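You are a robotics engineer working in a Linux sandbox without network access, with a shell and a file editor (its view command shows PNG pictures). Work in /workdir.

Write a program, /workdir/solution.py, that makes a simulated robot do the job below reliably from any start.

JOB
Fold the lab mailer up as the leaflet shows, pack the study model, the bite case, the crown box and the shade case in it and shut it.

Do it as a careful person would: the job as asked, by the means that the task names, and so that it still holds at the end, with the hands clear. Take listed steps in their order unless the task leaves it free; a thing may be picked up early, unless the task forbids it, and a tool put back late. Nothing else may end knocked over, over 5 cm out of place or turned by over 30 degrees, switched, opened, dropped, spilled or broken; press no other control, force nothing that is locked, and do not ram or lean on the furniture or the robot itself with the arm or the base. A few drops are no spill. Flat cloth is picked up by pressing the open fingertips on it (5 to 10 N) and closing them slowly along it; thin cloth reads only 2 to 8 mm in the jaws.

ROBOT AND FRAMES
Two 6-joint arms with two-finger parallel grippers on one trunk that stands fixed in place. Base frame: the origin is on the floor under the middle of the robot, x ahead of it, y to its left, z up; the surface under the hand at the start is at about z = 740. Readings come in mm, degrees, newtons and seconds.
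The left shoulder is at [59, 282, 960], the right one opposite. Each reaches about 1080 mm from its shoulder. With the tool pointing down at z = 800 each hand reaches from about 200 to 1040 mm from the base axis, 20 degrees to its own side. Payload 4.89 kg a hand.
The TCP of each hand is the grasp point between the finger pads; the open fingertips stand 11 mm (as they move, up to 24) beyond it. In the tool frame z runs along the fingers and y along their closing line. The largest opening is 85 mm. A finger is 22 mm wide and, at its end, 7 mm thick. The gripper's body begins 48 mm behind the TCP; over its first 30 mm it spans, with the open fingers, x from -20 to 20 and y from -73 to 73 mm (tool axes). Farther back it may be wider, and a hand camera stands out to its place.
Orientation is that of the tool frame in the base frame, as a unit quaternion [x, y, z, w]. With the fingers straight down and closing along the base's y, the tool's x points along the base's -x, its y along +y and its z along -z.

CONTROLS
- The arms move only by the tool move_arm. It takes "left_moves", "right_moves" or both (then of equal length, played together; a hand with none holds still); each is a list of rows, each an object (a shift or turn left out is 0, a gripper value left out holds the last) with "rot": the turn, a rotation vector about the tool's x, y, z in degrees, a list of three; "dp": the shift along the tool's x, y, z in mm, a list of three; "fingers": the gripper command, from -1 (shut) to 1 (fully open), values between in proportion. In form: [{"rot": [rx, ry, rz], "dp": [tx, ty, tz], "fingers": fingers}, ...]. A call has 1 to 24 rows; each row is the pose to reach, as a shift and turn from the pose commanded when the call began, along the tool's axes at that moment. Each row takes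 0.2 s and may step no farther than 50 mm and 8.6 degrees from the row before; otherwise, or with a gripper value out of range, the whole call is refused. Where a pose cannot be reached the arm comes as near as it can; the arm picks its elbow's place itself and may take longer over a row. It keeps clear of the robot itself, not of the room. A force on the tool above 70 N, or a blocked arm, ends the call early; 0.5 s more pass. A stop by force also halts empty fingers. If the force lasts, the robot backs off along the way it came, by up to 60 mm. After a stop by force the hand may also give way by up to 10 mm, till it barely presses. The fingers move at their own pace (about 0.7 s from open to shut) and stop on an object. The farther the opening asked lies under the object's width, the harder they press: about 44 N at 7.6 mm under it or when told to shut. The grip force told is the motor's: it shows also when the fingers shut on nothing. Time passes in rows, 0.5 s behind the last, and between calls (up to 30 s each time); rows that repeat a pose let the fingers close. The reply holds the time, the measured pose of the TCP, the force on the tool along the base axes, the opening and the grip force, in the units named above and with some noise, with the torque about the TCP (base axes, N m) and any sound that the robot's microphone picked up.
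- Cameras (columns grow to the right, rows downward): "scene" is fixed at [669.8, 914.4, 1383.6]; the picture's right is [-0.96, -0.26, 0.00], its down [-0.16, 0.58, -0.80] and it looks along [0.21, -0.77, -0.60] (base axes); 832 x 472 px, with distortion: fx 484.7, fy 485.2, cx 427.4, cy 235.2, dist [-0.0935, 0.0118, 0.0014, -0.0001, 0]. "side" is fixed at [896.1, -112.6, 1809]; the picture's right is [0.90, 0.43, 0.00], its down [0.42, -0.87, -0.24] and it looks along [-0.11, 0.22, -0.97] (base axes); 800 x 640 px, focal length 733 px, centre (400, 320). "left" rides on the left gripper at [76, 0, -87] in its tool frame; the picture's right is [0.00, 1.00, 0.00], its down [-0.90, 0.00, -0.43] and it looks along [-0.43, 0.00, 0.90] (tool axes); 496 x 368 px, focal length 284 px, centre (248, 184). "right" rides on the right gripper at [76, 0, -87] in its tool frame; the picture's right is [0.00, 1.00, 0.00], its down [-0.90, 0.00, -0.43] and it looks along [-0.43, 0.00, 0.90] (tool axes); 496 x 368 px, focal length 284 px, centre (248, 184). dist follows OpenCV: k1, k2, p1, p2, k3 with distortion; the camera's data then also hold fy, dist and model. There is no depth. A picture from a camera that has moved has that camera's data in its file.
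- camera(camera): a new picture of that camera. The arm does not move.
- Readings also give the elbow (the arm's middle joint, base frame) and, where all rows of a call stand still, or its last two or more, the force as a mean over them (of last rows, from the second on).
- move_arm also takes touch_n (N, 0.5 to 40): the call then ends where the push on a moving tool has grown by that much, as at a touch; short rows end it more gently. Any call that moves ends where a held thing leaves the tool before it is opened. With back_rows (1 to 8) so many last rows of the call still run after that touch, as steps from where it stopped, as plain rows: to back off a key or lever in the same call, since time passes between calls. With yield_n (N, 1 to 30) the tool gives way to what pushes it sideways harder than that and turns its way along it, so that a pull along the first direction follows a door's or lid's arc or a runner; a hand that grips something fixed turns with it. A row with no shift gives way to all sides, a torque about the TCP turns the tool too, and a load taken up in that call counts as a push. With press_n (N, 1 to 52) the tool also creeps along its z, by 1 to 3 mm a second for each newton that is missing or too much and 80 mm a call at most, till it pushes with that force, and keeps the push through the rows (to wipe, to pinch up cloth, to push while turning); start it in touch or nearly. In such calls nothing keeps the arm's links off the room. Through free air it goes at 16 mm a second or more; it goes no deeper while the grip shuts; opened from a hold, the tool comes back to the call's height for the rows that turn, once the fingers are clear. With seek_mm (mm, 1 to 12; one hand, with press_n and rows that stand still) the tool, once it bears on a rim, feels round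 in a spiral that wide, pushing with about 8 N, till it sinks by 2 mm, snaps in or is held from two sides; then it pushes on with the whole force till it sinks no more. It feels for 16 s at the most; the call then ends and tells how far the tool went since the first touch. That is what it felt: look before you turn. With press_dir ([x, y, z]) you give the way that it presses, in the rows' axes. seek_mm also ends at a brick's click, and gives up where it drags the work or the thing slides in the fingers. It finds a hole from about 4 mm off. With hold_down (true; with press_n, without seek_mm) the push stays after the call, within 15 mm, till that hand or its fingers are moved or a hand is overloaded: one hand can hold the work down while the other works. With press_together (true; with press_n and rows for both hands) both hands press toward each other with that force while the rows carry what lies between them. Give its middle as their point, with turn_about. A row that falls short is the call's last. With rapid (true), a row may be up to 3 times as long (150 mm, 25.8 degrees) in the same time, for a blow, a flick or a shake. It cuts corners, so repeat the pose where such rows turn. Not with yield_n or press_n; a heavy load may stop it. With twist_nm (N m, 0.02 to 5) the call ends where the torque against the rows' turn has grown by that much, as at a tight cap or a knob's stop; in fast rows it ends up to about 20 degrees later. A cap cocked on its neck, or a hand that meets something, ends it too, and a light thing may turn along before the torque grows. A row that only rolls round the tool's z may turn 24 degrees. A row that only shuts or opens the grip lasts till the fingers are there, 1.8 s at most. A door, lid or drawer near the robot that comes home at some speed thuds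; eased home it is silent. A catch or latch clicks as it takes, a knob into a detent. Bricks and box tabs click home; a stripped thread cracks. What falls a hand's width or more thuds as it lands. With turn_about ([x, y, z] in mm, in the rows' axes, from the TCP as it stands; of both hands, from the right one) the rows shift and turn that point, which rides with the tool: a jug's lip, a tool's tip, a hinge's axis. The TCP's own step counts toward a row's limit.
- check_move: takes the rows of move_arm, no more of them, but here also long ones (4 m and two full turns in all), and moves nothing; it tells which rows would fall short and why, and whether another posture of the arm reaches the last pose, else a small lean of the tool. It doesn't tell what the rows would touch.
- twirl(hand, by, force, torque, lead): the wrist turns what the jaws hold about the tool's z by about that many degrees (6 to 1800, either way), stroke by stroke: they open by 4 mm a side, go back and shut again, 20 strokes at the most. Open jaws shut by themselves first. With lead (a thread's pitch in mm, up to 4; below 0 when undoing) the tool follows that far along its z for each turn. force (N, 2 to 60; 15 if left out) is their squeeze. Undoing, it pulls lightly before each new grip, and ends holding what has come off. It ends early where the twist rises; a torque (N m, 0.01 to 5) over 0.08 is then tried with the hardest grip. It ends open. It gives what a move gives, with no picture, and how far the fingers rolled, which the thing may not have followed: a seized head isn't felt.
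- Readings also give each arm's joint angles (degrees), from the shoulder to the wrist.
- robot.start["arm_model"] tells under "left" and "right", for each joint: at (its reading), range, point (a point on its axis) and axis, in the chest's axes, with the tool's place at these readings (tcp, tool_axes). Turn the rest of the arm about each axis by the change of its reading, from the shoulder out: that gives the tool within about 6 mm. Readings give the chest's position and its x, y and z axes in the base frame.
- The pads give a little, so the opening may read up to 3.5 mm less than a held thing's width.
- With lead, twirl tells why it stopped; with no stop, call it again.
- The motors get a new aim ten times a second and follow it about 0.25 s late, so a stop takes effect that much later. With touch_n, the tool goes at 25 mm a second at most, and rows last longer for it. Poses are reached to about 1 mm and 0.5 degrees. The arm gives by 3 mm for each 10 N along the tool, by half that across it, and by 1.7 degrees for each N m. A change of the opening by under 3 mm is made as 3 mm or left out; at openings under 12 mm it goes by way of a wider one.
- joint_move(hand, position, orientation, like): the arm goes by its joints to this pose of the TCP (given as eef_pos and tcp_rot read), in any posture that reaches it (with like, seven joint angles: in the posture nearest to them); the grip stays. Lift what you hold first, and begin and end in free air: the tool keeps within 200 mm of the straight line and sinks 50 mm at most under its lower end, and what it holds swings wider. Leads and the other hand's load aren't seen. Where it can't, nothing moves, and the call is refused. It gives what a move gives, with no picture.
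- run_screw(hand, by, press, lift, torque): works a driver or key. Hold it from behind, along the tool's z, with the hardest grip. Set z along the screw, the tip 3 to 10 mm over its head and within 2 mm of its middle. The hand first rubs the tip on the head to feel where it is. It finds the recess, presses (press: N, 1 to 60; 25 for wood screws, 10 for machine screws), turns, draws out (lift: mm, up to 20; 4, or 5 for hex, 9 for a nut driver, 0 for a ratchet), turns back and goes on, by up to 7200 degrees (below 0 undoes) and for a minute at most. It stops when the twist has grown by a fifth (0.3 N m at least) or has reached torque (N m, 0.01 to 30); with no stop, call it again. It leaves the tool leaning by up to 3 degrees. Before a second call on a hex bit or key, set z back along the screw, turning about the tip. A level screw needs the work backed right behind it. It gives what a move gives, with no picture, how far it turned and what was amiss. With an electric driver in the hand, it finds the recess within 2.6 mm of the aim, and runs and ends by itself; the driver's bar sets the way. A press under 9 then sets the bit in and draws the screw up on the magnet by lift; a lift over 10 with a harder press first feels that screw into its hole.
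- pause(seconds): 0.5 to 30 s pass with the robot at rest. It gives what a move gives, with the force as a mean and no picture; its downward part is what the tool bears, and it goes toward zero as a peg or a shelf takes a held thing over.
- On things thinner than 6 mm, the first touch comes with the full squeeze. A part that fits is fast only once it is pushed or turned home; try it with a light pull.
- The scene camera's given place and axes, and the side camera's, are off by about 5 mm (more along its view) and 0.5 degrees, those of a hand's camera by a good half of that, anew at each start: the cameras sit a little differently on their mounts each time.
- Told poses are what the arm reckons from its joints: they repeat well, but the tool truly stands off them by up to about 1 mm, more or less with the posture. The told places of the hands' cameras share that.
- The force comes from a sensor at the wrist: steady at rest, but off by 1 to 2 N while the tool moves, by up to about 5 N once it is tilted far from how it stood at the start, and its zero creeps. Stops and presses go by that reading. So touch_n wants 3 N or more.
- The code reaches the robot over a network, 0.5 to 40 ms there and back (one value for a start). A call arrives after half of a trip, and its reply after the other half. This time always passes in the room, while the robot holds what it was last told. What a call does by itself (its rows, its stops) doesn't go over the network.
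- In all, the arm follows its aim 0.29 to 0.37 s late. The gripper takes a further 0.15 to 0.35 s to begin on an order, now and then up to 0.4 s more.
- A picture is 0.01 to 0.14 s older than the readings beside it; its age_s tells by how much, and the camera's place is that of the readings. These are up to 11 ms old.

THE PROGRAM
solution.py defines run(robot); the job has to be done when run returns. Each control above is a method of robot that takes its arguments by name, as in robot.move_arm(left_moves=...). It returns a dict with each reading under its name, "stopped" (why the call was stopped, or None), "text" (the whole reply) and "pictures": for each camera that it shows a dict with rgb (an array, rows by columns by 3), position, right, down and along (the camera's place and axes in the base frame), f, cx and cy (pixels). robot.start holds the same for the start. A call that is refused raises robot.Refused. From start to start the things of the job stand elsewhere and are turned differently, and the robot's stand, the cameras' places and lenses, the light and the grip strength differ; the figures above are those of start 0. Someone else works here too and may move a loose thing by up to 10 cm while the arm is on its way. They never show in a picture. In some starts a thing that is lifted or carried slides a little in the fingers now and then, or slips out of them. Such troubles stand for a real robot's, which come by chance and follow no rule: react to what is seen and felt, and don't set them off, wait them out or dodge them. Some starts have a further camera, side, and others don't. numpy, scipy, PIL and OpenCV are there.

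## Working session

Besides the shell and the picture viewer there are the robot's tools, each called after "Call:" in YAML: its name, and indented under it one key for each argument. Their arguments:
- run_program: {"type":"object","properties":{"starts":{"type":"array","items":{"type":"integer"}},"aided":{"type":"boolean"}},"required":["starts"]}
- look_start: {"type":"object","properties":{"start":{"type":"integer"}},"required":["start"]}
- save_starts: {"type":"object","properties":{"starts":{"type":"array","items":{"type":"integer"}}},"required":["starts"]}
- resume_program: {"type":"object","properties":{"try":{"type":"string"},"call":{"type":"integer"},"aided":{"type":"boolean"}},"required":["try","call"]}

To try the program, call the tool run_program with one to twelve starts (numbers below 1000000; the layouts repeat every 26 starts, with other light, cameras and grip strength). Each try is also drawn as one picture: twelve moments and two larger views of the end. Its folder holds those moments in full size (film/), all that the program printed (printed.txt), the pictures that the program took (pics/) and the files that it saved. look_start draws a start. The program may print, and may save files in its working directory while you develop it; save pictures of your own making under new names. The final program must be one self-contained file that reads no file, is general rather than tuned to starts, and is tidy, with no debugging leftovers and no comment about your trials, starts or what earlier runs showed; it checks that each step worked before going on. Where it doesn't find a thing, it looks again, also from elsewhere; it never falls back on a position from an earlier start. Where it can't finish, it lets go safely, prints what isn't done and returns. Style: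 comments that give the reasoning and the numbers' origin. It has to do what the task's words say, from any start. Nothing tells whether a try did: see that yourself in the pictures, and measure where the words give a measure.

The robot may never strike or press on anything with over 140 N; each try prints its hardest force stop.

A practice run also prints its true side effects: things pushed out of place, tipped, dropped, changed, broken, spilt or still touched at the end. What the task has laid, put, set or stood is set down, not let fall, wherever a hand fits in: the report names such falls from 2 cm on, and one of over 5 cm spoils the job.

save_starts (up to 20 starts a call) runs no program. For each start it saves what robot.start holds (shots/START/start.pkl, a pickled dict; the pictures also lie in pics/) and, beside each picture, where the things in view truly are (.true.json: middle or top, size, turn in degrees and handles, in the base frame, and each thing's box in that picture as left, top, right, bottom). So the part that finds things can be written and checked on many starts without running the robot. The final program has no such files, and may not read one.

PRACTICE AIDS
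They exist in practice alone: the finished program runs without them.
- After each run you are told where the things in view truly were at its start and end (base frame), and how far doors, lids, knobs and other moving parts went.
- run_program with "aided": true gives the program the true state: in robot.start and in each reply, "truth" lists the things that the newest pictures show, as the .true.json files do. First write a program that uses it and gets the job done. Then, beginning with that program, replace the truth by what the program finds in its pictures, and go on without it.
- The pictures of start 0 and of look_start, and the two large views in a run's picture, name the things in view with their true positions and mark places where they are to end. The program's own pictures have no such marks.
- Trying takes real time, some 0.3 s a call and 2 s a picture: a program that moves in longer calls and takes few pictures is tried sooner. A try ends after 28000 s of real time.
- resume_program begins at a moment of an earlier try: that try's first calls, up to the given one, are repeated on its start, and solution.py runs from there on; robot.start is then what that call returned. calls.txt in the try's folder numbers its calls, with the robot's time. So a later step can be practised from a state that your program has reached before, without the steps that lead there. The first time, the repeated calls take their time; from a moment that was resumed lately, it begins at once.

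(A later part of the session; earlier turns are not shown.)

```bash
cd /workdir && cat src/g_job.py src/f_grip.py
```

```text
# ------------------------------------------------------------------- the job

# Middles of the table's patches that one picture covers, for whatever isn't where it was expected.
LOOKOUTS = {"left": [(770, 230), (770, 0), (770, 460)],
            "right": [(760, -170), (680, 40), (880, 0), (880, -330), (680, -380)]}


class Job:
    def __init__(self, robot):
        self.rig = Rig(robot)
        self.box = dict(FLAT, x=690, y=150)
        self.edge = self.tray = None
        self.doubted = None

    # ---- looking

    def clear(self):
        """Takes both hands up and out to the sides."""
        rig = self.rig
        rig.frame = lying((np.clip(self.box["x"], 580, 690), np.clip(self.box["y"], 100, 300), -90))
        low = {hand: shift(rig.at(hand), 70 * UP) for hand in HANDS if rig.at(hand)[2, 3] < 200}
        if low:
            rig.go(low)
        rig.go({SIDE[s]: tip([s * 230, -90, 230], from_side(s, 80)) for s in SIDE})

    def study_table(self):
        """Finds the blank, the table's edge and the tray, and learns from the blank how both cameras sit."""
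        rig = self.rig
        for lookout in LOOKOUTS["left"]:
            rig.go({"right": viewpoint((*LOOKOUTS["right"][0], TABLE), 400)})
            pictures = [rig.look("left", viewpoint((*lookout, TABLE), 440)), rig.picture("right")]
            self.box = search_card(pictures, FLAT)
            middle = apply(lying(place_of(self.box)), (0, 50, 0))
            # Views with the wrist turned tell a camera's error from the blank's place.
            for offset, yaw in ((60 * Y, -70), (-40 * X, 60)):
                pictures.append(rig.look("left", viewpoint(middle + offset, 360, yaw)))
            rig.go({"left": pose((600, 400, 960), DOWN)})
            for x, y, yaw in ((780, 60, 90), (740, 40, -30)):
                pictures.append(rig.look("right", viewpoint((x, y, TABLE), 360, yaw)))
            self.box = fit(CardView, pictures, self.box, dict(x=30, y=30, yaw=10), (12, 10, 8, 5, 3, 2, 2), calibrate=True)
            if min(score(CardView, [picture], self.box) for picture in pictures[2:]) > 0.6:
                break
            for camera in rig.cameras.values():
                camera.error[:] = 0
        else:
            raise Trouble("the flat mailer is nowhere to be seen")
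        learn_white(pictures, self.box)
        for x, y in LOOKOUTS["right"]:
            self.edge, self.tray = find_edge(pictures), find_tray(pictures)
            if self.edge is not None and self.tray is not None:
                return
            pictures.append(rig.look("right", viewpoint((x, y, TABLE), 400, 60)))
        raise Trouble("the tray or the table's edge is nowhere to be seen")

    def survey(self, worked=(), hand="left"):
        """Measures the mailer's place anew, and the creases named in worked. Returns the last picture."""
        state, pictures = self.box, []
        middle = apply(lying(place_of(state)), (0, 50 * (state["back wall"] < 20), 30))
        self.clear()
        for offset, distance, yaw, pitch in ((0, 380, 0, -8), (0, 390, 75 if hand == "right" else -75, 22),
                                             (60, 470, 0, 0), (-60, 470, 0, 0)):
            picture = self.rig.look(hand, viewpoint(middle + offset * Y, distance, yaw, pitch))
            pictures.append(picture)
            # All pictures together measure best; the last alone, if the mailer has been moved meanwhile.
            for these, search in ((pictures, False), (pictures, True), ([picture], True)):
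                found = measure_mailer(these, state, worked, search)
                if score(CardView, these, found) > 0.67:
                    self.box = found
                    return picture
        raise Trouble("the mailer is nowhere to be seen as it should be")

    def confirm(self, seen=None):
        """Makes sure that the hovering hands see a thing, or else the mailer, where it was measured."""
        View, state, cameras = (ThingView, seen, ["right"]) if seen else (CardView, self.box, HANDS)
        # If an alarm was followed by the same measure from overhead, that outweighs these poorer views.
        doubted, self.doubted = self.doubted, None
        if doubted and same_place(state, doubted):
            return
        pictures = [self.rig.picture(hand) for hand in cameras]
        now = fit(View, pictures, state, dict(x=10, y=10), (12, 8, 5))
        if not same_place(state, now) or score(View, pictures, now, 4) < 0.57:
            self.doubted = state
            raise Trouble(f"the {state.get('name', 'mailer')} may have been moved")

    def attempt(self, act, *args):
        """Runs a step in the box frame, from the hands' rest. Tells whether it went through."""
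        self.clear()
        self.rig.frame = lying(place_of(self.box))
        try:
            act(self.rig, *args)
            return True
        except Trouble as trouble:
            print(f"Looking again: {trouble}.")
            self.let_go()
            return False

    # ---- folding

    def bring_to_edge(self):
        """Lays the blank before the left arm with its front wall and 20 mm of its base over the edge."""
        goal, legs = np.array([self.edge + 35, 260, -90]), []
        for _ in range(9):
            off = place_of(self.box) - goal
            off[2] = wrap(off[2])
            if (abs(off) < (4, 12, 2)).all():
                return
            if 155 * abs(sin(off[2])) - 2 < off[0] < 50 and (abs(off[1:]) < (25, 8)).all():
                places, cage = [goal + off, goal], PUSHER
            else:
                if not legs or (abs(legs[0][0][0] - goal - off) > (15, 15, 6)).any():
                    legs = plan_route(goal + off, goal + (24, 0, 0), self.edge, self.tray)
                places, cage = legs.pop(0)
            if self.attempt(carry_blank, self.confirm, [goal + off, *places[1:]], cage):
                self.box.update(zip(POSE, places[-1]))
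            self.survey()
        raise Trouble("the blank would not come to the table's edge")

    def move_box(self, depth, y, leeway):
        """Slides the half-made box to y, with its middle depth inside the table's edge, unless it is there."""
        goal = np.array([self.edge + depth, y, -90])
        for _ in range(4):
            if (abs(wrap(place_of(self.box) - goal, np.array([1e4, 1e4, 360]))) < leeway).all():
                return
            if self.attempt(drag_box, self.confirm, self.box, goal):
                self.box.update(zip(POSE, goal))
            self.survey()
        raise Trouble("the box would not slide to its place")

    def fold(self, prepare, act, expected, least):
        """Does a folding step until the pictures show the creases in least at those angles or more.

        prepare puts the mailer where the step needs it; expected holds the angles that it should leave.
        """
        for _ in range(4):
            prepare()
            if self.attempt(act):
                self.box.update(expected)
                self.survey(least)
            else:
                self.survey(() if self.doubted else {**least, **expected})
            if all(self.box[name] >= angle for name, angle in least.items()):
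                return
        raise Trouble("the card does not stay folded")

    def flat_at_edge(self):
        if self.box["back wall"] < 20:
            self.bring_to_edge()

    def box_at_edge(self):
        """A finger gets under a side wall only if 40 mm of it hang over the table's edge."""
        self.move_box(17, 260, (6, 40, 3))

    def box_on_table(self):
        """Here both arms reach round the box, and it stands wholly on the table."""
        self.move_box(92, 175, (30, 30, 6))

    def fold_walls(self):
        self.fold(self.flat_at_edge, lambda rig: fold_back_wall(rig, self.confirm, self.edge - self.box["x"]),
                  {"back wall": 83}, {"back wall": 76})
        self.fold(self.flat_at_edge, lambda rig: fold_front_wall(rig, self.confirm),
                  {"front wall": 84}, {"back wall": 70, "front wall": 76})

    def fold_all_ears(self):
        for s in (1, -1):
            # An ear under 84 degrees stands in the side wall's way.
            ears = [f"{SIDE[s]} {wall} ear" for wall in ("back", "front")]
            self.fold(self.box_at_edge, lambda rig: fold_ears(rig, self.confirm, s),
                      dict.fromkeys(ears, 92), {"back wall": 60, "front wall": 60, **dict.fromkeys(ears, 85)})

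    def roll_sides(self):
        for s, side in SIDE.items():
            rolled = {f"{side} outer wall": 90, f"{side} wall top": 91, f"{side} inner wall": 88}
            self.fold(self.box_at_edge, lambda rig: roll_side(rig, self.confirm, s, self.box),
                      {**rolled, "back wall": 89, "front wall": 89},
                      {"back wall": 80, "front wall": 80, f"{side} outer wall": 85})

    def fold_flaps(self):
        wings = [f"{side} lid wing" for side in HANDS]
        self.fold(self.box_on_table, lambda rig: fold_lid_flaps(rig, self.confirm, self.box),
                  {**dict.fromkeys(wings, 101), "tuck flap": 52}, {**dict.fromkeys(wings, 88), "tuck flap": 35})

    def shut(self):
        self.fold(self.box_on_table, lambda rig: shut_lid(rig, self.confirm),
                  {"lid": 91, "left lid wing": 90, "right lid wing": 90, "tuck flap": 88}, {"lid": 87})

    # ---- packing

    def floor_under(self, seen):
        """The height of the box's floor, the tray's or the table, whichever a thing stands on."""
        for frame, half, height in ((place_of(self.box), (90, 56), FLOOR), (self.tray, self.tray[3:], 6)):
            if (abs(apply(np.linalg.inv(lying(frame)), (seen["x"], seen["y"], 0))[:2]) < half).all():
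                return TABLE + height
        return TABLE

    def near_box(self, seen):
        """Within 250 mm of the box's middle the hand can't come down without meeting a wall or the lid."""
        return np.hypot(seen["x"] - self.box["x"], seen["y"] - self.box["y"]) < 250

    def find(self, name, first):
        """Looks for a thing at the place first, over the tray, in the box and then all over the table."""
        self.clear()
        for x, y in [first, self.tray[:2], place_of(self.box)[:2], *LOOKOUTS["right"]]:
            picture = self.rig.look("right", viewpoint((x, y, TABLE + 30), 380, 0, -8))
            if (tray := find_tray([picture])) is not None:
                self.tray = tray
            quality, seen = search_thing([picture], name, TABLE + 4, self.edge, self.box)
            if quality > 0.55 and not self.near_box(seen):
                # From straight above, the measure doesn't depend on the thing's height.
                outward = np.degrees(np.angle(complex(seen["x"], seen["y"]) - SHOULDERS["right"]))
                picture = self.rig.look("right", viewpoint((seen["x"], seen["y"], TABLE), 236, outward - 90, -8, 8))
                quality, seen = search_thing([picture], name, self.floor_under(seen), self.edge, self.box)
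            if quality > 0.55:
                return seen
        raise Trouble(f"the {name} is nowhere to be seen")

    def pack(self, name):
        self.box_on_table()
        seen = self.find(name, self.tray[:2])
        for _ in range(6):
            if self.near_box(seen):
                self.move_box(92, min(330, seen["y"] + 270), (30, 10, 6))
                seen = self.find(name, place_of(seen)[:2])
            self.attempt(carry_thing, self.confirm, seen, self.box)
            self.survey(hand="right")
            seen = self.find(name, place_of(self.box)[:2])
            if self.floor_under(seen) == TABLE + FLOOR:
                return
        raise Trouble(f"the {name} would not go into the box")

    # ---- the whole

    def let_go(self):
        """Opens jaws that pinch something, and draws the low hands back along their fingers."""
        rig = self.rig
        rig.frame = np.eye(4)
        for hand in HANDS:
            if rig.holds(hand):
                rig.go({hand: min(85, rig.width(hand) + (10 if rig.width(hand) > 30 else 50))}, hold=1)
            if rig.at(hand)[2, 3] < TABLE + 200:
                rig.go({hand: rig.at(hand) @ pose(-30 * UP)}, step=10)

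    def steps(self):
        return [("find the mailer and the tray", self.study_table),
                ("fold up the back and front walls", self.fold_walls),
                ("fold in the ears", self.fold_all_ears),
                ("raise and roll the side walls", self.roll_sides),
                *[(f"pack the {name}", lambda name=name: self.pack(name)) for name in THINGS],
                ("fold the lid's wings and tuck flap", self.fold_flaps),
                ("shut the lid", self.shut)]


def run(robot):
    job = Job(robot)
    steps = job.steps()
    try:
        while steps:
            steps[0][1]()
            steps.pop(0)
        job.clear()
        print("The mailer is folded, packed and shut.")
    except (Trouble, robot.Refused) as trouble:
        print(f"Giving up: {trouble}. Not done: {'; '.join(title for title, _ in steps)}.")
        try:
            job.let_go()
            job.clear()
        except (Trouble, robot.Refused) as trouble:
            print(f"The hands could not be cleared: {trouble}.")


# ------------------------------------------------------------------- packing

FLOOR = 2 * HALF_CARD


def grasp_for(thing, seen):
    """The thing's frame, turned so that its front faces the right shoulder, and the tool's pose in it."""
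    home = np.degrees(np.angle(SHOULDERS["right"] - complex(seen["x"], seen["y"])))
    spin = max(range(0, 360, min(thing.period, 180)), key=lambda a: cos(seen["yaw"] + a - 90 - home))
    z = thing.tip + 11 * sin(thing.lean)
    y = thing.grip_y * cos(spin) + (thing.face_top - z) / 2 * np.tan(np.radians(thing.lean))
    grasp, _ = spread((0, y, z), turn(X, thing.lean) @ axes(-UP, -Y), thing.size[0])
    return lying(place_of(seen) + (0, 0, spin), seen["z"]), grasp


def pick(rig, confirm, seen):
    """Grips a thing by its ends where it was seen. Returns the picture of it in the fingers."""
    thing = THINGS[seen["name"]]
    rig.frame, grasp = grasp_for(thing, seen)
    rig.go({"right": [shift(grasp, 110 * UP), (shift(grasp, 45 * UP), thing.size[0] + 14)]}, hold=2)
    confirm(seen)
    rig.go({"right": shift(grasp, 30 * UP)})
    rig.feel({"right": grasp})
    # 5 mm under the width makes 17 N: firm, yet no strain for a thin plastic case.
    rig.go({"right": thing.size[0] - 5}, hold=2)
    if not rig.holds("right") or abs(rig.width("right") - thing.size[0]) > 4:
        raise Trouble(f"the {seen['name']} is not squarely between the fingers")
    return rig.picture("right")


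def has_slid(gripped, now, seen):
    """Whether a thing's top has moved by over 5 mm (12 pixels) between two pictures of it in the fingers."""
    shape = THINGS[seen["name"]].shape
    top = apply(ThingView.frame(seen), shape[shape[:, 2] > 10] * (0.7, 0.7, 1))
    x, y, w, h = cv2.boundingRect(gripped.project(top).astype("f4"))
    match = cv2.matchTemplate(now.raw[y - 30:y + h + 30, x - 6:x + w + 6], gripped.raw[y:y + h, x:x + w], cv2.TM_CCOEFF_NORMED)
    return match.max() < 0.4 or abs(match.max(1).argmax() - 30) > 12


def set_down(rig, T):
    """Lowers the held thing until it stands, with the tool at about T, and draws the fingers off it."""
    rig.go({"right": shift(T, 32 * UP)}, step=30)
    if not rig.go({"right": shift(T, 12 * UP)}, step=5, touch_n=4):
        rig.go({"right": shift(T, -3 * UP)}, step=2, touch_n=3)
    rig.carrying = False
    rig.go({"right": (shift(rig.at("right"), UP), rig.width("right") + 5)}, hold=2)
    out = rig.at("right") @ pose(-35 * UP)
    rig.go({"right": out}, step=10)
    rig.go({"right": shift(out, [0, -10, 60])})


def carry_thing(rig, confirm, seen, box):
    """Takes a thing to its spot in the box; if anything is amiss on the way, back to where it stood."""
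    thing = THINGS[seen["name"]]
    source, grasp = grasp_for(thing, seen)
    x, y = thing.spot
    # The thing tilts about its inner bottom edge, so that this edge lands first and it settles by a few mm.
    pivot, tilt = -np.sign(x) * thing.size[0] / 2 * X, turn(Y, -np.sign(x) * thing.tilt)
    laid = pose((x, y, FLOOR) + pivot - tilt @ pivot, tilt) @ grasp
    # It travels low, so that a slip is no long fall, and rises over the side wall (64 mm) only at the box.
    way_in = [shift(grasp, offset) for offset in ([190, -30, 48], [175, -30, 81], [0, -15, 81])]
    gripped = pick(rig, confirm, seen)
    rig.carrying = True
    try:
        rig.go({"right": shift(grasp, 40 * UP)}, step=15)
        rig.frame = lying(place_of(box))
        rig.go({"right": way_in}, step=30, hold=2)
        picture = rig.picture("right")
        if not rig.holds("right"):
            raise Trouble(f"the {seen['name']} has slipped out of the fingers")
        if has_slid(gripped, picture, seen) or score(CardView, [picture], box, 5) < 0.4:
            rig.go({"right": way_in[::-1]}, step=30)
            rig.frame = source
            rig.go({"right": shift(grasp, 40 * UP)}, step=30)
            set_down(rig, grasp)
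            raise Trouble(f"the {seen['name']} has slid in the fingers, or the box has been moved")
        rig.go({"right": [shift(laid, [0, -10 - y, 78]), shift(laid, 60 * UP)]}, step=30)
        set_down(rig, laid)
    finally:
        rig.carrying = False
```

```bash
cd /workdir && cat src/a_geo.py src/c_rig.py src/d_slide.py
```

```text
import re

import cv2
import numpy as np
from scipy.spatial.transform import Rotation

X, Y, UP = np.eye(3)
HANDS = ("left", "right")
TABLE = 740.0


class Trouble(Exception):
    """A step has not worked."""


# ------------------------------------------------------------------ geometry

def cos(a):
    return np.cos(np.radians(a))


def sin(a):
    return np.sin(np.radians(a))


def unit(v):
    v = np.asarray(v, float)
    return v / np.linalg.norm(v, axis=-1, keepdims=True)


def wrap(a, period=360):
    return (a + period / 2) % period - period / 2


def span(a, b, step):
    return np.linspace(a, b, int(np.ceil(abs(b - a) / step)) + 1)


def turn(axis, a):
    return cv2.Rodrigues(np.radians(a) * np.asarray(axis, float))[0]


def pose(p, R=np.eye(3)):
    T = np.eye(4)
    T[:3, :3], T[:3, 3] = R, p
    return T


def shift(T, d):
    return pose(T[:3, 3] + d, T[:3, :3])


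def apply(T, points):
    return np.asarray(points, float) @ T[:3, :3].T + T[:3, 3]


def lying(p, z=TABLE):
    """The frame of a thing that lies at p = (x, y, yaw)."""
    return pose([p[0], p[1], z], turn(UP, p[2]))


def axes(z, x):
    """The orientation with this z axis whose x axis is nearest to x."""
    z = unit(z)
    x = unit(x - z * (np.asarray(x) @ z))
    return np.stack([x, np.cross(z, x), z], 1)


def apart(A, B):
    """Distance and angle between two poses."""
    angle = Rotation.from_matrix(A[:3, :3].T @ B[:3, :3]).magnitude()
    return np.array([np.linalg.norm(A[:3, 3] - B[:3, 3]), np.degrees(angle)])


def between(A, B, t):
    r = Rotation.from_matrix(A[:3, :3].T @ B[:3, :3]).as_rotvec(degrees=True)
    return pose(A[:3, 3] * (1 - t) + B[:3, 3] * t, A[:3, :3] @ turn(r, t))


def sides(polygon):
    polygon = np.asarray(polygon, float)
    return zip(polygon, np.roll(polygon, -1, 0))


def dots(a, b, step):
    """Points about a step apart on the line from a to b, clear of its ends."""
    n = max(1, round(np.linalg.norm(b - a) / step))
    return a + (b - a) * (np.arange(n)[:, None] + 0.5) / n


def reach(opening):
    """How far the fingertips stand beyond the TCP: they swing on links of 57.5 mm."""
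    return np.sqrt(57.5 ** 2 - (opening / 2 - 5.8) ** 2) - 33.2


# ---------------------------------------------------------------- the mailer
# Box frame: origin on the table under the middle of the base, x along the base, the front wall at
# -y, the lid at +y. Side -1 is the left hand's. The measures are those of the flat blank, taken
# from pictures of it. A crease counts 0 degrees when flat and 90 when shut.

HALF_CARD = 1.4
SIDE = {-1: "left", 1: "right"}


def cut_blank():
    """Panels as name: (parent, point on the crease, axis of the crease, convex outline)."""
    def rect(x0, x1, y0, y1):
        return np.array([(x0, y0), (x1, y0), (x1, y1), (x0, y1)])

    tuck = [(82.8, 227), (82.8, 262), (79, 273.5), (71, 280.5), (60, 282.7)]
    ear = np.array([(95, 60), (143.5, 60), (147.7, 64.5), (147.7, 100), (122.5, 114), (95, 116)])
    wing = np.array([(87, 120.5), (99.5, 123), (109.5, 129), (120, 139), (130, 152), (139.5, 168),
                     (139.5, 203.4), (87, 221.4)])
    panels = {
        "base": (None, (0, 0), X, rect(-98.3, 98.3, -56.5, 56.5)),
        "front wall": ("base", (0, -56.5), -X, rect(-95, 95, -117.7, -56.5)),
        "back wall": ("base", (0, 56.5), X, rect(-95, 95, 56.5, 117.4)),
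        "lid": ("back wall", (0, 117.4), X, rect(-87, 87, 117.4, 227)),
        "tuck flap": ("lid", (0, 227), X, np.array(tuck + [(-x, y) for x, y in tuck[::-1]])),
    }
    for s, side in SIDE.items():
        for name, parent, x, outline in (
                ("front ear", "front wall", 95, ear * (1, -1)),
                ("back ear", "back wall", 95, ear),
                ("lid wing", "lid", 87, wing),
                ("outer wall", "base", 98.3, rect(98.3, 159.3, -58.2, 58.2)),
                ("wall top", f"{side} outer wall", 159.3, rect(159.3, 166.1, -54, 54)),
                ("inner wall", f"{side} wall top", 166.1,
                 np.array([(166.1, -54), (226, -51), (226, 51), (166.1, 54)]))):
            panels[f"{side} {name}"] = (parent, (s * x, 0), -s * Y, outline * (s, 1))
    return panels


PANELS = cut_blank()
NUMBER = {name: i for i, name in enumerate(PANELS)}
FLAT = dict.fromkeys([*PANELS, "x", "y", "yaw"], 0.0)


def inside(outline, points):
    side = np.array([(points - a) @ ((b - a)[::-1] * (1, -1)) for a, b in sides(outline)])
    return (side > 0).all(0) | (side < 0).all(0)


def rim_marks():
    """Marks along all panels' sides: the panel, the place, the outward normal, and the crease that
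    runs there (-1 on a cut edge)."""
    marks = []
    for i, (name, (_, _, _, outline)) in enumerate(PANELS.items()):
        for a, b in sides(outline):
            normal = unit([b[1] - a[1], a[0] - b[0], 0])
            normal *= np.sign(normal[:2] @ (a - outline.mean(0)))
            crease = -1
            for j, (other, (parent, point, axis, _)) in enumerate(PANELS.items()):
                if parent and name in (other, parent) and np.allclose(np.subtract([a, b], point) @ axis[1::-1], 0):
                    crease = j
            # The thumb notch takes the middle of the front wall's rim.
            marks += [(i, (*p, 0), normal, crease) for p in dots(a, b, 5) if name != "front wall" or abs(p[0]) > 12]
    return [np.array(column) for column in zip(*marks)]


RIM_PANEL, RIM_PLACE, RIM_NORMAL, RIM_CREASE = rim_marks()


def panel_frames(state):
    """Where each panel stands; state holds x, y, yaw and the creases' angles by panel name."""
    frames = {None: lying([state["x"], state["y"], state["yaw"]], TABLE + HALF_CARD)}
    for name, (parent, point, axis, _) in PANELS.items():
        R, p = turn(axis, state[name]), np.array([*point, 0])
        frames[name] = frames[parent] @ pose(p - R @ p, R)
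    return np.array([frames[name] for name in PANELS])


def behind_card(frames, eye, points):
    """Which points a panel hides from the eye."""
    hidden = np.zeros(len(points), bool)
    for T, (_, _, _, outline) in zip(frames, PANELS.values()):
        e, q = (eye - T[:3, 3]) @ T[:3, :3], (points - T[:3, 3]) @ T[:3, :3]
        through = np.flatnonzero(q[:, 2] * np.sign(e[2]) < -HALF_CARD - 0.3)
        hit = e[:2] + (q[through, :2] - e[:2]) * (e[2] / (e[2] - q[through, 2:]))
        hidden[through] |= inside(outline, hit)
    return hidden


# ------------------------------------------------------------------ the things

def case_shape(length, width, height):
    """Points round a case: corners of 7 mm radius, the edges of lid and bottom eased by 2 mm."""
    return np.array([((length / 2 - 7) * np.sign(cos(a)) + r * cos(a), (width / 2 - 7) * np.sign(sin(a)) + r * sin(a), z)
                     for a in np.arange(0.1, 360, 22.47) for r, z in ((5, 0), (7, 3), (7, height - 3), (5, height))])


def model_shape():
    """Points round the study model's lit parts: the top of its D-shaped plinth, and the teeth."""
    half = [(29 * cos(a) ** 0.92, 12 - 38 * sin(a), 12) for a in range(0, 90, 12)]
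    half += [(22 + 7 * cos(a), 19 + 7 * sin(a), 12) for a in range(0, 91, 30)]
    half += [(24, 14, 24), (24, 7, 24), (20, -4, 24), (13, -14, 24), (5, -19, 24)]
    return np.array([(s * x, y, z) for x, y, z in half for s in (1, -1)])


class Thing:
    """size: length, width and height. colour: hue, and the range of its saturation. period: the
    turn after which it looks the same. spot: its place in the box.

    The jaws close along its length, grip_y from its middle, on faces that are face_top high, with
    the fingertips' lowest corner at tip. In the box the wrist leans to the front by lean, so that
    the hand clears the upright lid, and toward the middle by tilt, so that it clears the side wall.
    """

    def __init__(self, size, colour, period, spot, grip, slant, shape=None):
        self.size, self.colour, self.period, self.spot = size, colour, period, spot
        (self.grip_y, self.face_top, self.tip), (self.lean, self.tilt) = grip, slant
        self.shape = case_shape(*size) if shape is None else shape


# The wide things go to the back first, the narrow ones in front of them.
THINGS = {
    "study model": Thing((58, 52, 26), (49, 0.25, 0.31), 360, (-37, 21), (11, 13, 3.5), (18, 11), model_shape()),
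    "bite case": Thing((56, 44, 24), (270, 0.17, 0.5), 180, (39, 25), (0, 24, 8), (20, 8)),
    "shade case": Thing((56, 26, 18), (28, 0.28, 0.8), 180, (-32, -26), (0, 18, 5), (6, 6)),
    "crown box": Thing((36, 36, 20), (127, 0.17, 0.5), 90, (39, -21), (0, 20, 6), (6, 5)),
}


# -------------------------------------------------------------------- moving

DOWN = axes(-UP, -X)
# The upright axes of the arms' first joints, as x + iy.
SHOULDERS = {"left": 60 + 420j, "right": 60 - 420j}


def tip(p, R, point=(0, 0, reach(0))):
    """The tool pose that puts a point of the tool (the shut fingertips, unless told) at p."""
    return pose(np.asarray(p, float) - R @ point, R)


def spread(p, R, opening):
    """The waypoint at which the open fingertips stand on either side of p."""
    return tip(p, R, (0, 0, reach(opening))), opening


def viewpoint(target, distance, yaw=0, pitch=0, off_axis=17):
    """The tool pose from which the camera sees the target off_axis from the fingers' direction.

    17 degrees is the middle of the part of the picture that the fingers leave free.
    """
    R = turn(UP, yaw) @ turn(-Y, pitch) @ DOWN
    return tip(target, R, (76 - distance * sin(off_axis), 0, distance * cos(off_axis) - 87))


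def within_reach(hand, T):
    """T, drawn toward the shoulder as far as the arm's length demands."""
    wrist = apply(T, (0, 0, -250))
    out = complex(*wrist[:2]) - SHOULDERS[hand]
    excess = abs(out) - np.interp(wrist[2], [1020, 1150, 1250, 1350], [905, 885, 858, 812])
    back = -out / abs(out) * max(0, excess)
    return shift(T, (back.real, back.imag, 0))


class Rig:
    """The two arms. Poses are given in self.frame; a waypoint is a pose, an opening, or a pair of both."""

    def __init__(self, robot):
        self.robot, self.reading = robot, robot.start
        self.frame = np.eye(4)
        self.aim = {hand: self.measured(hand) for hand in HANDS}
        self.opening = {hand: self.width(hand) for hand in HANDS}
        self.cameras = {hand: Camera() for hand in HANDS}
        self.pressing = set()
        self.carrying = False
        self.clicks = 0

    def measured(self, hand):
        return pose(self.reading[hand + "_eef_pos"], Rotation.from_quat(self.reading[hand + "_tcp_rot"]).as_matrix())

    def width(self, hand):
        return self.reading[hand + "_grip_width"]

    def holds(self, hand):
        return self.reading[hand + "_grasp_force"] > 8 and self.width(hand) > 1.5

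    def at(self, hand):
        return np.linalg.inv(self.frame) @ self.aim[hand]

    def rows(self, hand, path):
        """A path as rows of move_arm. An opening is sent only once, as each new order may reopen the jaws."""
        start, rows = np.linalg.inv(self.aim[hand]), []
        for T, opening in path:
            step = start @ T
            rows.append({"dp": step[:3, 3].tolist(),
                         "rot": Rotation.from_matrix(step[:3, :3]).as_rotvec(degrees=True).tolist()})
            if abs(opening - self.opening[hand]) > 0.01:
                rows[-1]["fingers"] = float(np.clip(opening / 42.5 - 1, -1, 1))
            self.aim[hand], self.opening[hand] = T, opening
        return rows

    def play(self, paths, **options):
        """Runs paths of (pose in the base frame, opening), one pair a row. Tells whether a touch ended them."""
        while all(paths.values()):
            moves = {hand + "_moves": self.rows(hand, path[:24]) for hand, path in paths.items()}
            self.reading = self.robot.move_arm(**moves, **options)
            text, why, done = self.reading["text"], self.reading["stopped"] or "", 24
            self.clicks += len(re.findall(r"heard:.*click", text))
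            short = [float(n) for pair in re.findall(r"short by ([\d.]+) mm and ([\d.]+) deg", text) for n in pair]
            if why or short or "press_n" in options:
                self.aim.update({hand: self.measured(hand) for hand in paths})
            if max(short, default=0) > 8:
                raise Trouble("a pose is out of the arm's reach")
            if "as much as was asked" in why:
                return True
            if "left the tool" in why and not self.carrying:
                # Card leaves the jaws by design. The arm runs two rows behind; the rest of the path
                # goes on from there, with its openings sent anew.
                done = max(1, int(re.search(r"row (\d+)", why)[1]) - 2)
                self.opening.update({hand: -1 for hand, path in paths.items() if path[done:]})
            elif why:
                raise Trouble(f"the arm {why}")
            paths = {hand: path[done:] for hand, path in paths.items()}
        return False

    def go(self, ways, step=40, hold=0, **options):
        """Takes each hand through its waypoints, by at most step mm and 8 degrees a row; hold rows follow at rest."""
        for hand in self.pressing & set(ways):
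            # Under a press the arm has given by up to 15 mm, so its aim lies that much lower than it stands.
            self.pressing.remove(hand)
            self.play({hand: [(shift(self.aim[hand], z * UP), self.opening[hand]) for z in (6, 12, 18, 22, 22, 22)]})
            self.aim[hand] = self.measured(hand)
        ways = {hand: way if isinstance(way, list) else [way] for hand, way in ways.items()}
        paths, last = {hand: [] for hand in ways}, {hand: (self.aim[hand], self.opening[hand]) for hand in ways}
        for k in range(max(map(len, ways.values()))):
            ahead = {hand: self.complete(way[min(k, len(way) - 1)], *last[hand]) for hand, way in ways.items()}
            n = int(max(max(apart(last[hand][0], ahead[hand][0]) / (step, 8)) for hand in ways) - 1e-6) + 1
            for hand, (T, opening) in ahead.items():
                paths[hand] += [(between(last[hand][0], T, (i + 1) / n), opening) for i in range(n)]
            last = ahead
        return self.play({hand: path + [last[hand]] * hold for hand, path in paths.items()}, **options)

    def complete(self, waypoint, T, opening):
        if isinstance(waypoint, tuple):
            return self.frame @ waypoint[0], waypoint[1]
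        return (T, waypoint) if np.isscalar(waypoint) else (self.frame @ waypoint, opening)

    def feel(self, ways, step=5):
        """Goes slowly where nothing should be in the way, and stops if something is."""
        if self.go(ways, step, touch_n=8):
            raise Trouble("a finger met something on its way down")

    def press(self, hand, force, stay=True):
        """Presses straight down; with stay, until that hand is moved again."""
        if stay:
            self.pressing.add(hand)
        self.play({hand: [(self.aim[hand], self.opening[hand])] * 4}, press_n=force, hold_down=stay,
                  press_dir=(-UP @ self.aim[hand][:3, :3]).tolist())

    def wait(self, seconds):
        self.reading = self.robot.pause(seconds=seconds)

    def picture(self, hand):
        shot = self.robot.camera(camera=hand)["pictures"][hand]
        return Picture(shot, self.cameras[hand], self.measured(hand), self.width(hand))

    def look(self, hand, T):
        """A picture with open fingers from a pose in the base frame."""
        self.go({hand: (np.linalg.inv(self.frame) @ within_reach(hand, T), 85)}, hold=2)
        self.aim[hand] = self.measured(hand)
        return self.picture(hand)


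# ------------------------------------------------- bringing the blank to the edge
# Nothing gets under flat card on a bare top, so the blank is folded where it hangs over the table's
# front edge. A finger that presses on it slips, as the table grips it just as well; so two shut
# fingertips stand on the table in opposite nooks of its outline and carry it between them.

# Where a fingertip, 13 by 22 mm at the card's height, touches both rims of a nook.
NOOKS = {"front": (147.7 + 7, -58.2 - 11), "back": (147.7 + 7, 58.2 + 11), "tuck": (82.8 + 6.5, 227 + 11)}
# Pairs of (nook, side) for the left and the right hand.
CAGES = [(("front", s), (other, -s))[::k] for other in ("back", "tuck") for s in SIDE for k in (1, -1)]
# This pair only pushes toward the robot, but it stays on the table to the last and squares the blank up.
PUSHER = (("back", -1), ("back", 1))


def nook(name, s, play=0):
    x, y = NOOKS[name]
    return np.array([s * (x + play), y + np.sign(y) * play, 0])


def placed(places, points):
    """Points of the blank (n x 2) when it lies at the places (... x 3), as x + iy."""
    return places[..., :1] + 1j * places[..., 1:2] + np.exp(1j * np.radians(places[..., 2:])) * (points[:, :2] @ (1, 1j))


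def plan_route(start, goal, edge, tray):
    """A way for the blank in up to three legs, as a list of (places, cage)."""
    rim = RIM_PLACE[RIM_CREASE < 0][::7]
    tips = np.array([nook(*corner, 3) for cage in CAGES for corner in cage])
    shoulders = np.array(list(SHOULDERS.values()))

    def over(excess):
        return np.maximum(excess, 0)

    def off_tray(z):
        z = (z - complex(*tray[:2])) * np.exp(-1j * np.radians(tray[2]))
        return np.maximum(abs(z.real) - tray[3], abs(z.imag) - tray[4])

    def rate(routes):
        """Each route's cost, and its best cage for each leg."""
        places = routes[:, :-1, None] + np.diff(routes, axis=1)[:, :, None] * np.linspace(0, 1, 9)[:, None]
        card = placed(places, rim)
        way = abs(np.diff(card, axis=2))
        # The blank goes a short way, keeps off the tray and the back of the table, where other
        # things stand, and has its weight (58 mm behind the base's middle) well on the top.
        cost = 0.1 * way.sum(2).max(-1).sum(1) + 20 * over(margin - off_tray(card).min((1, 2, 3)))
        cost += 0.1 * (way * over(card.real[:, :, 1:] - edge - 400)).sum((1, 2)).max(-1)
        cost += 20 * over(edge + 45 - placed(places, 58 * Y[None]).real.min((1, 2, 3)))
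        cost += 2 * over(edge - 100 - card.real.min((1, 2, 3)))
        # The fingertips stay within reach, off the tray and clear of the other arm, and one that
        # has left the top doesn't run back against its edge.
        finger = placed(places, tips).reshape(*places.shape[:3], -1, 2)
        arm, other = finger - shoulders, finger[..., ::-1] - shoulders
        gap = abs(other - np.clip((other / arm).real, 0, 1) * arm)
        bad = over(abs(arm) - 890) + over(210 - gap) + over(35 - off_tray(finger)) + over(finger.real - edge - 390)
        back = over(np.diff(finger.real, axis=2)) * (finger.real[:, :, :-1] < edge + 18)
        leg = 10 * (bad.max(2) + back.sum(2)).sum(-1)
        change = 60 * (1 - np.eye(len(CAGES)))
        total = leg[:, 0, :, None, None] + leg[:, 1, None, :, None] + leg[:, 2, None, None] + change[..., None] + change
        choice = np.unravel_index(total.reshape(len(routes), -1).argmin(1), total.shape[1:])
        return cost + total.min((1, 2, 3)), np.transpose(choice)

    # The two places on the way are found by a random search that narrows round the best routes.
    margin = min(25, off_tray(placed(start, rim)).min())
    random, best = np.random.default_rng(0), np.linspace(start, goal, 4)[None]
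    for i in range(30):
        trials = best[random.integers(len(best), size=250)]
        trials[:, 1:3] += random.normal(size=(250, 2, 3)) * (70, 70, 35) * 0.88 ** i
        routes = np.concatenate([best, trials])
        cost, cages = rate(routes)
        best = routes[np.argsort(cost)[:20]]
    cages = cages[cost.argmin()]
    cuts = [0, *np.flatnonzero(np.diff(cages)) + 1, 3]
    return [(best[0, i:j + 1], CAGES[cages[i]]) for i, j in zip(cuts, cuts[1:])]


def carry_blank(rig, confirm, places, cage):
    """Takes the blank through the places. Here and below, confirm() is a last look before the first touch."""
    rig.frame = np.eye(4)
    middle = lying((places[0] + places[-1]) / 2)
    # Each camera faces its own shoulder, so that the wrists keep within their range.
    turns = [axes(-UP, Y * np.sign(apply(np.linalg.inv(middle), (SHOULDERS[hand].real, SHOULDERS[hand].imag, 0))[1]
                                   - nook(*corner)[1])) for hand, corner in zip(HANDS, cage)]

    def both(*steps):
        return {hand: [(lying(place) @ tip(nook(*corner, play) + z * UP, R), 0) for place, play, z in steps]
                for hand, corner, R in zip(HANDS, cage, turns)}

    # A fingertip that floats rides up on the card; aimed 1.5 mm into the table it bears on it with 3 N.
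    low, play = -1.5, 0 if cage == PUSHER else 1.5
    rig.go(both((places[0], 9, 70)), hold=2)
    confirm()
    rig.go(both((places[0], 9, 12)))
    rig.go(both((places[0], 9, low)), step=4, hold=2)
    rig.go(both((places[0], play, low)), step=4)
    for a, b in zip(places, places[1:]):
        rig.go(both(*[(p, play, low) for p in np.linspace(a, b, int(abs(b - a)[2] / 3) + 2)[1:]]), step=10)
    rig.go(both((places[-1], play, low), (places[-1], play + 4, 0), (places[-1], play + 4, 60)), step=20)


def drag_box(rig, confirm, box, goal):
    """Pinches the front wall, beside its notch, and slides the box to another place."""
    grip = panel_frames(box)[NUMBER["front wall"]] @ tip((45, -96, 0), axes(Y, X))
    moved = lying(goal) @ np.linalg.inv(lying(place_of(box))) @ grip
    rig.frame = np.eye(4)
    rig.go({"right": (shift(grip, 90 * UP), 36)}, hold=2)
    confirm()
    rig.go({"right": shift(grip, 25 * UP)})
    rig.feel({"right": grip})
    rig.go({"right": 0}, hold=2)
    if not rig.holds("right"):
        raise Trouble("the front wall is not between the fingers")
    rig.go({"right": moved}, step=12, hold=1)
    rig.go({"right": 36}, hold=1)
    rig.go({"right": shift(rig.at("right"), 50 * UP)})
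```

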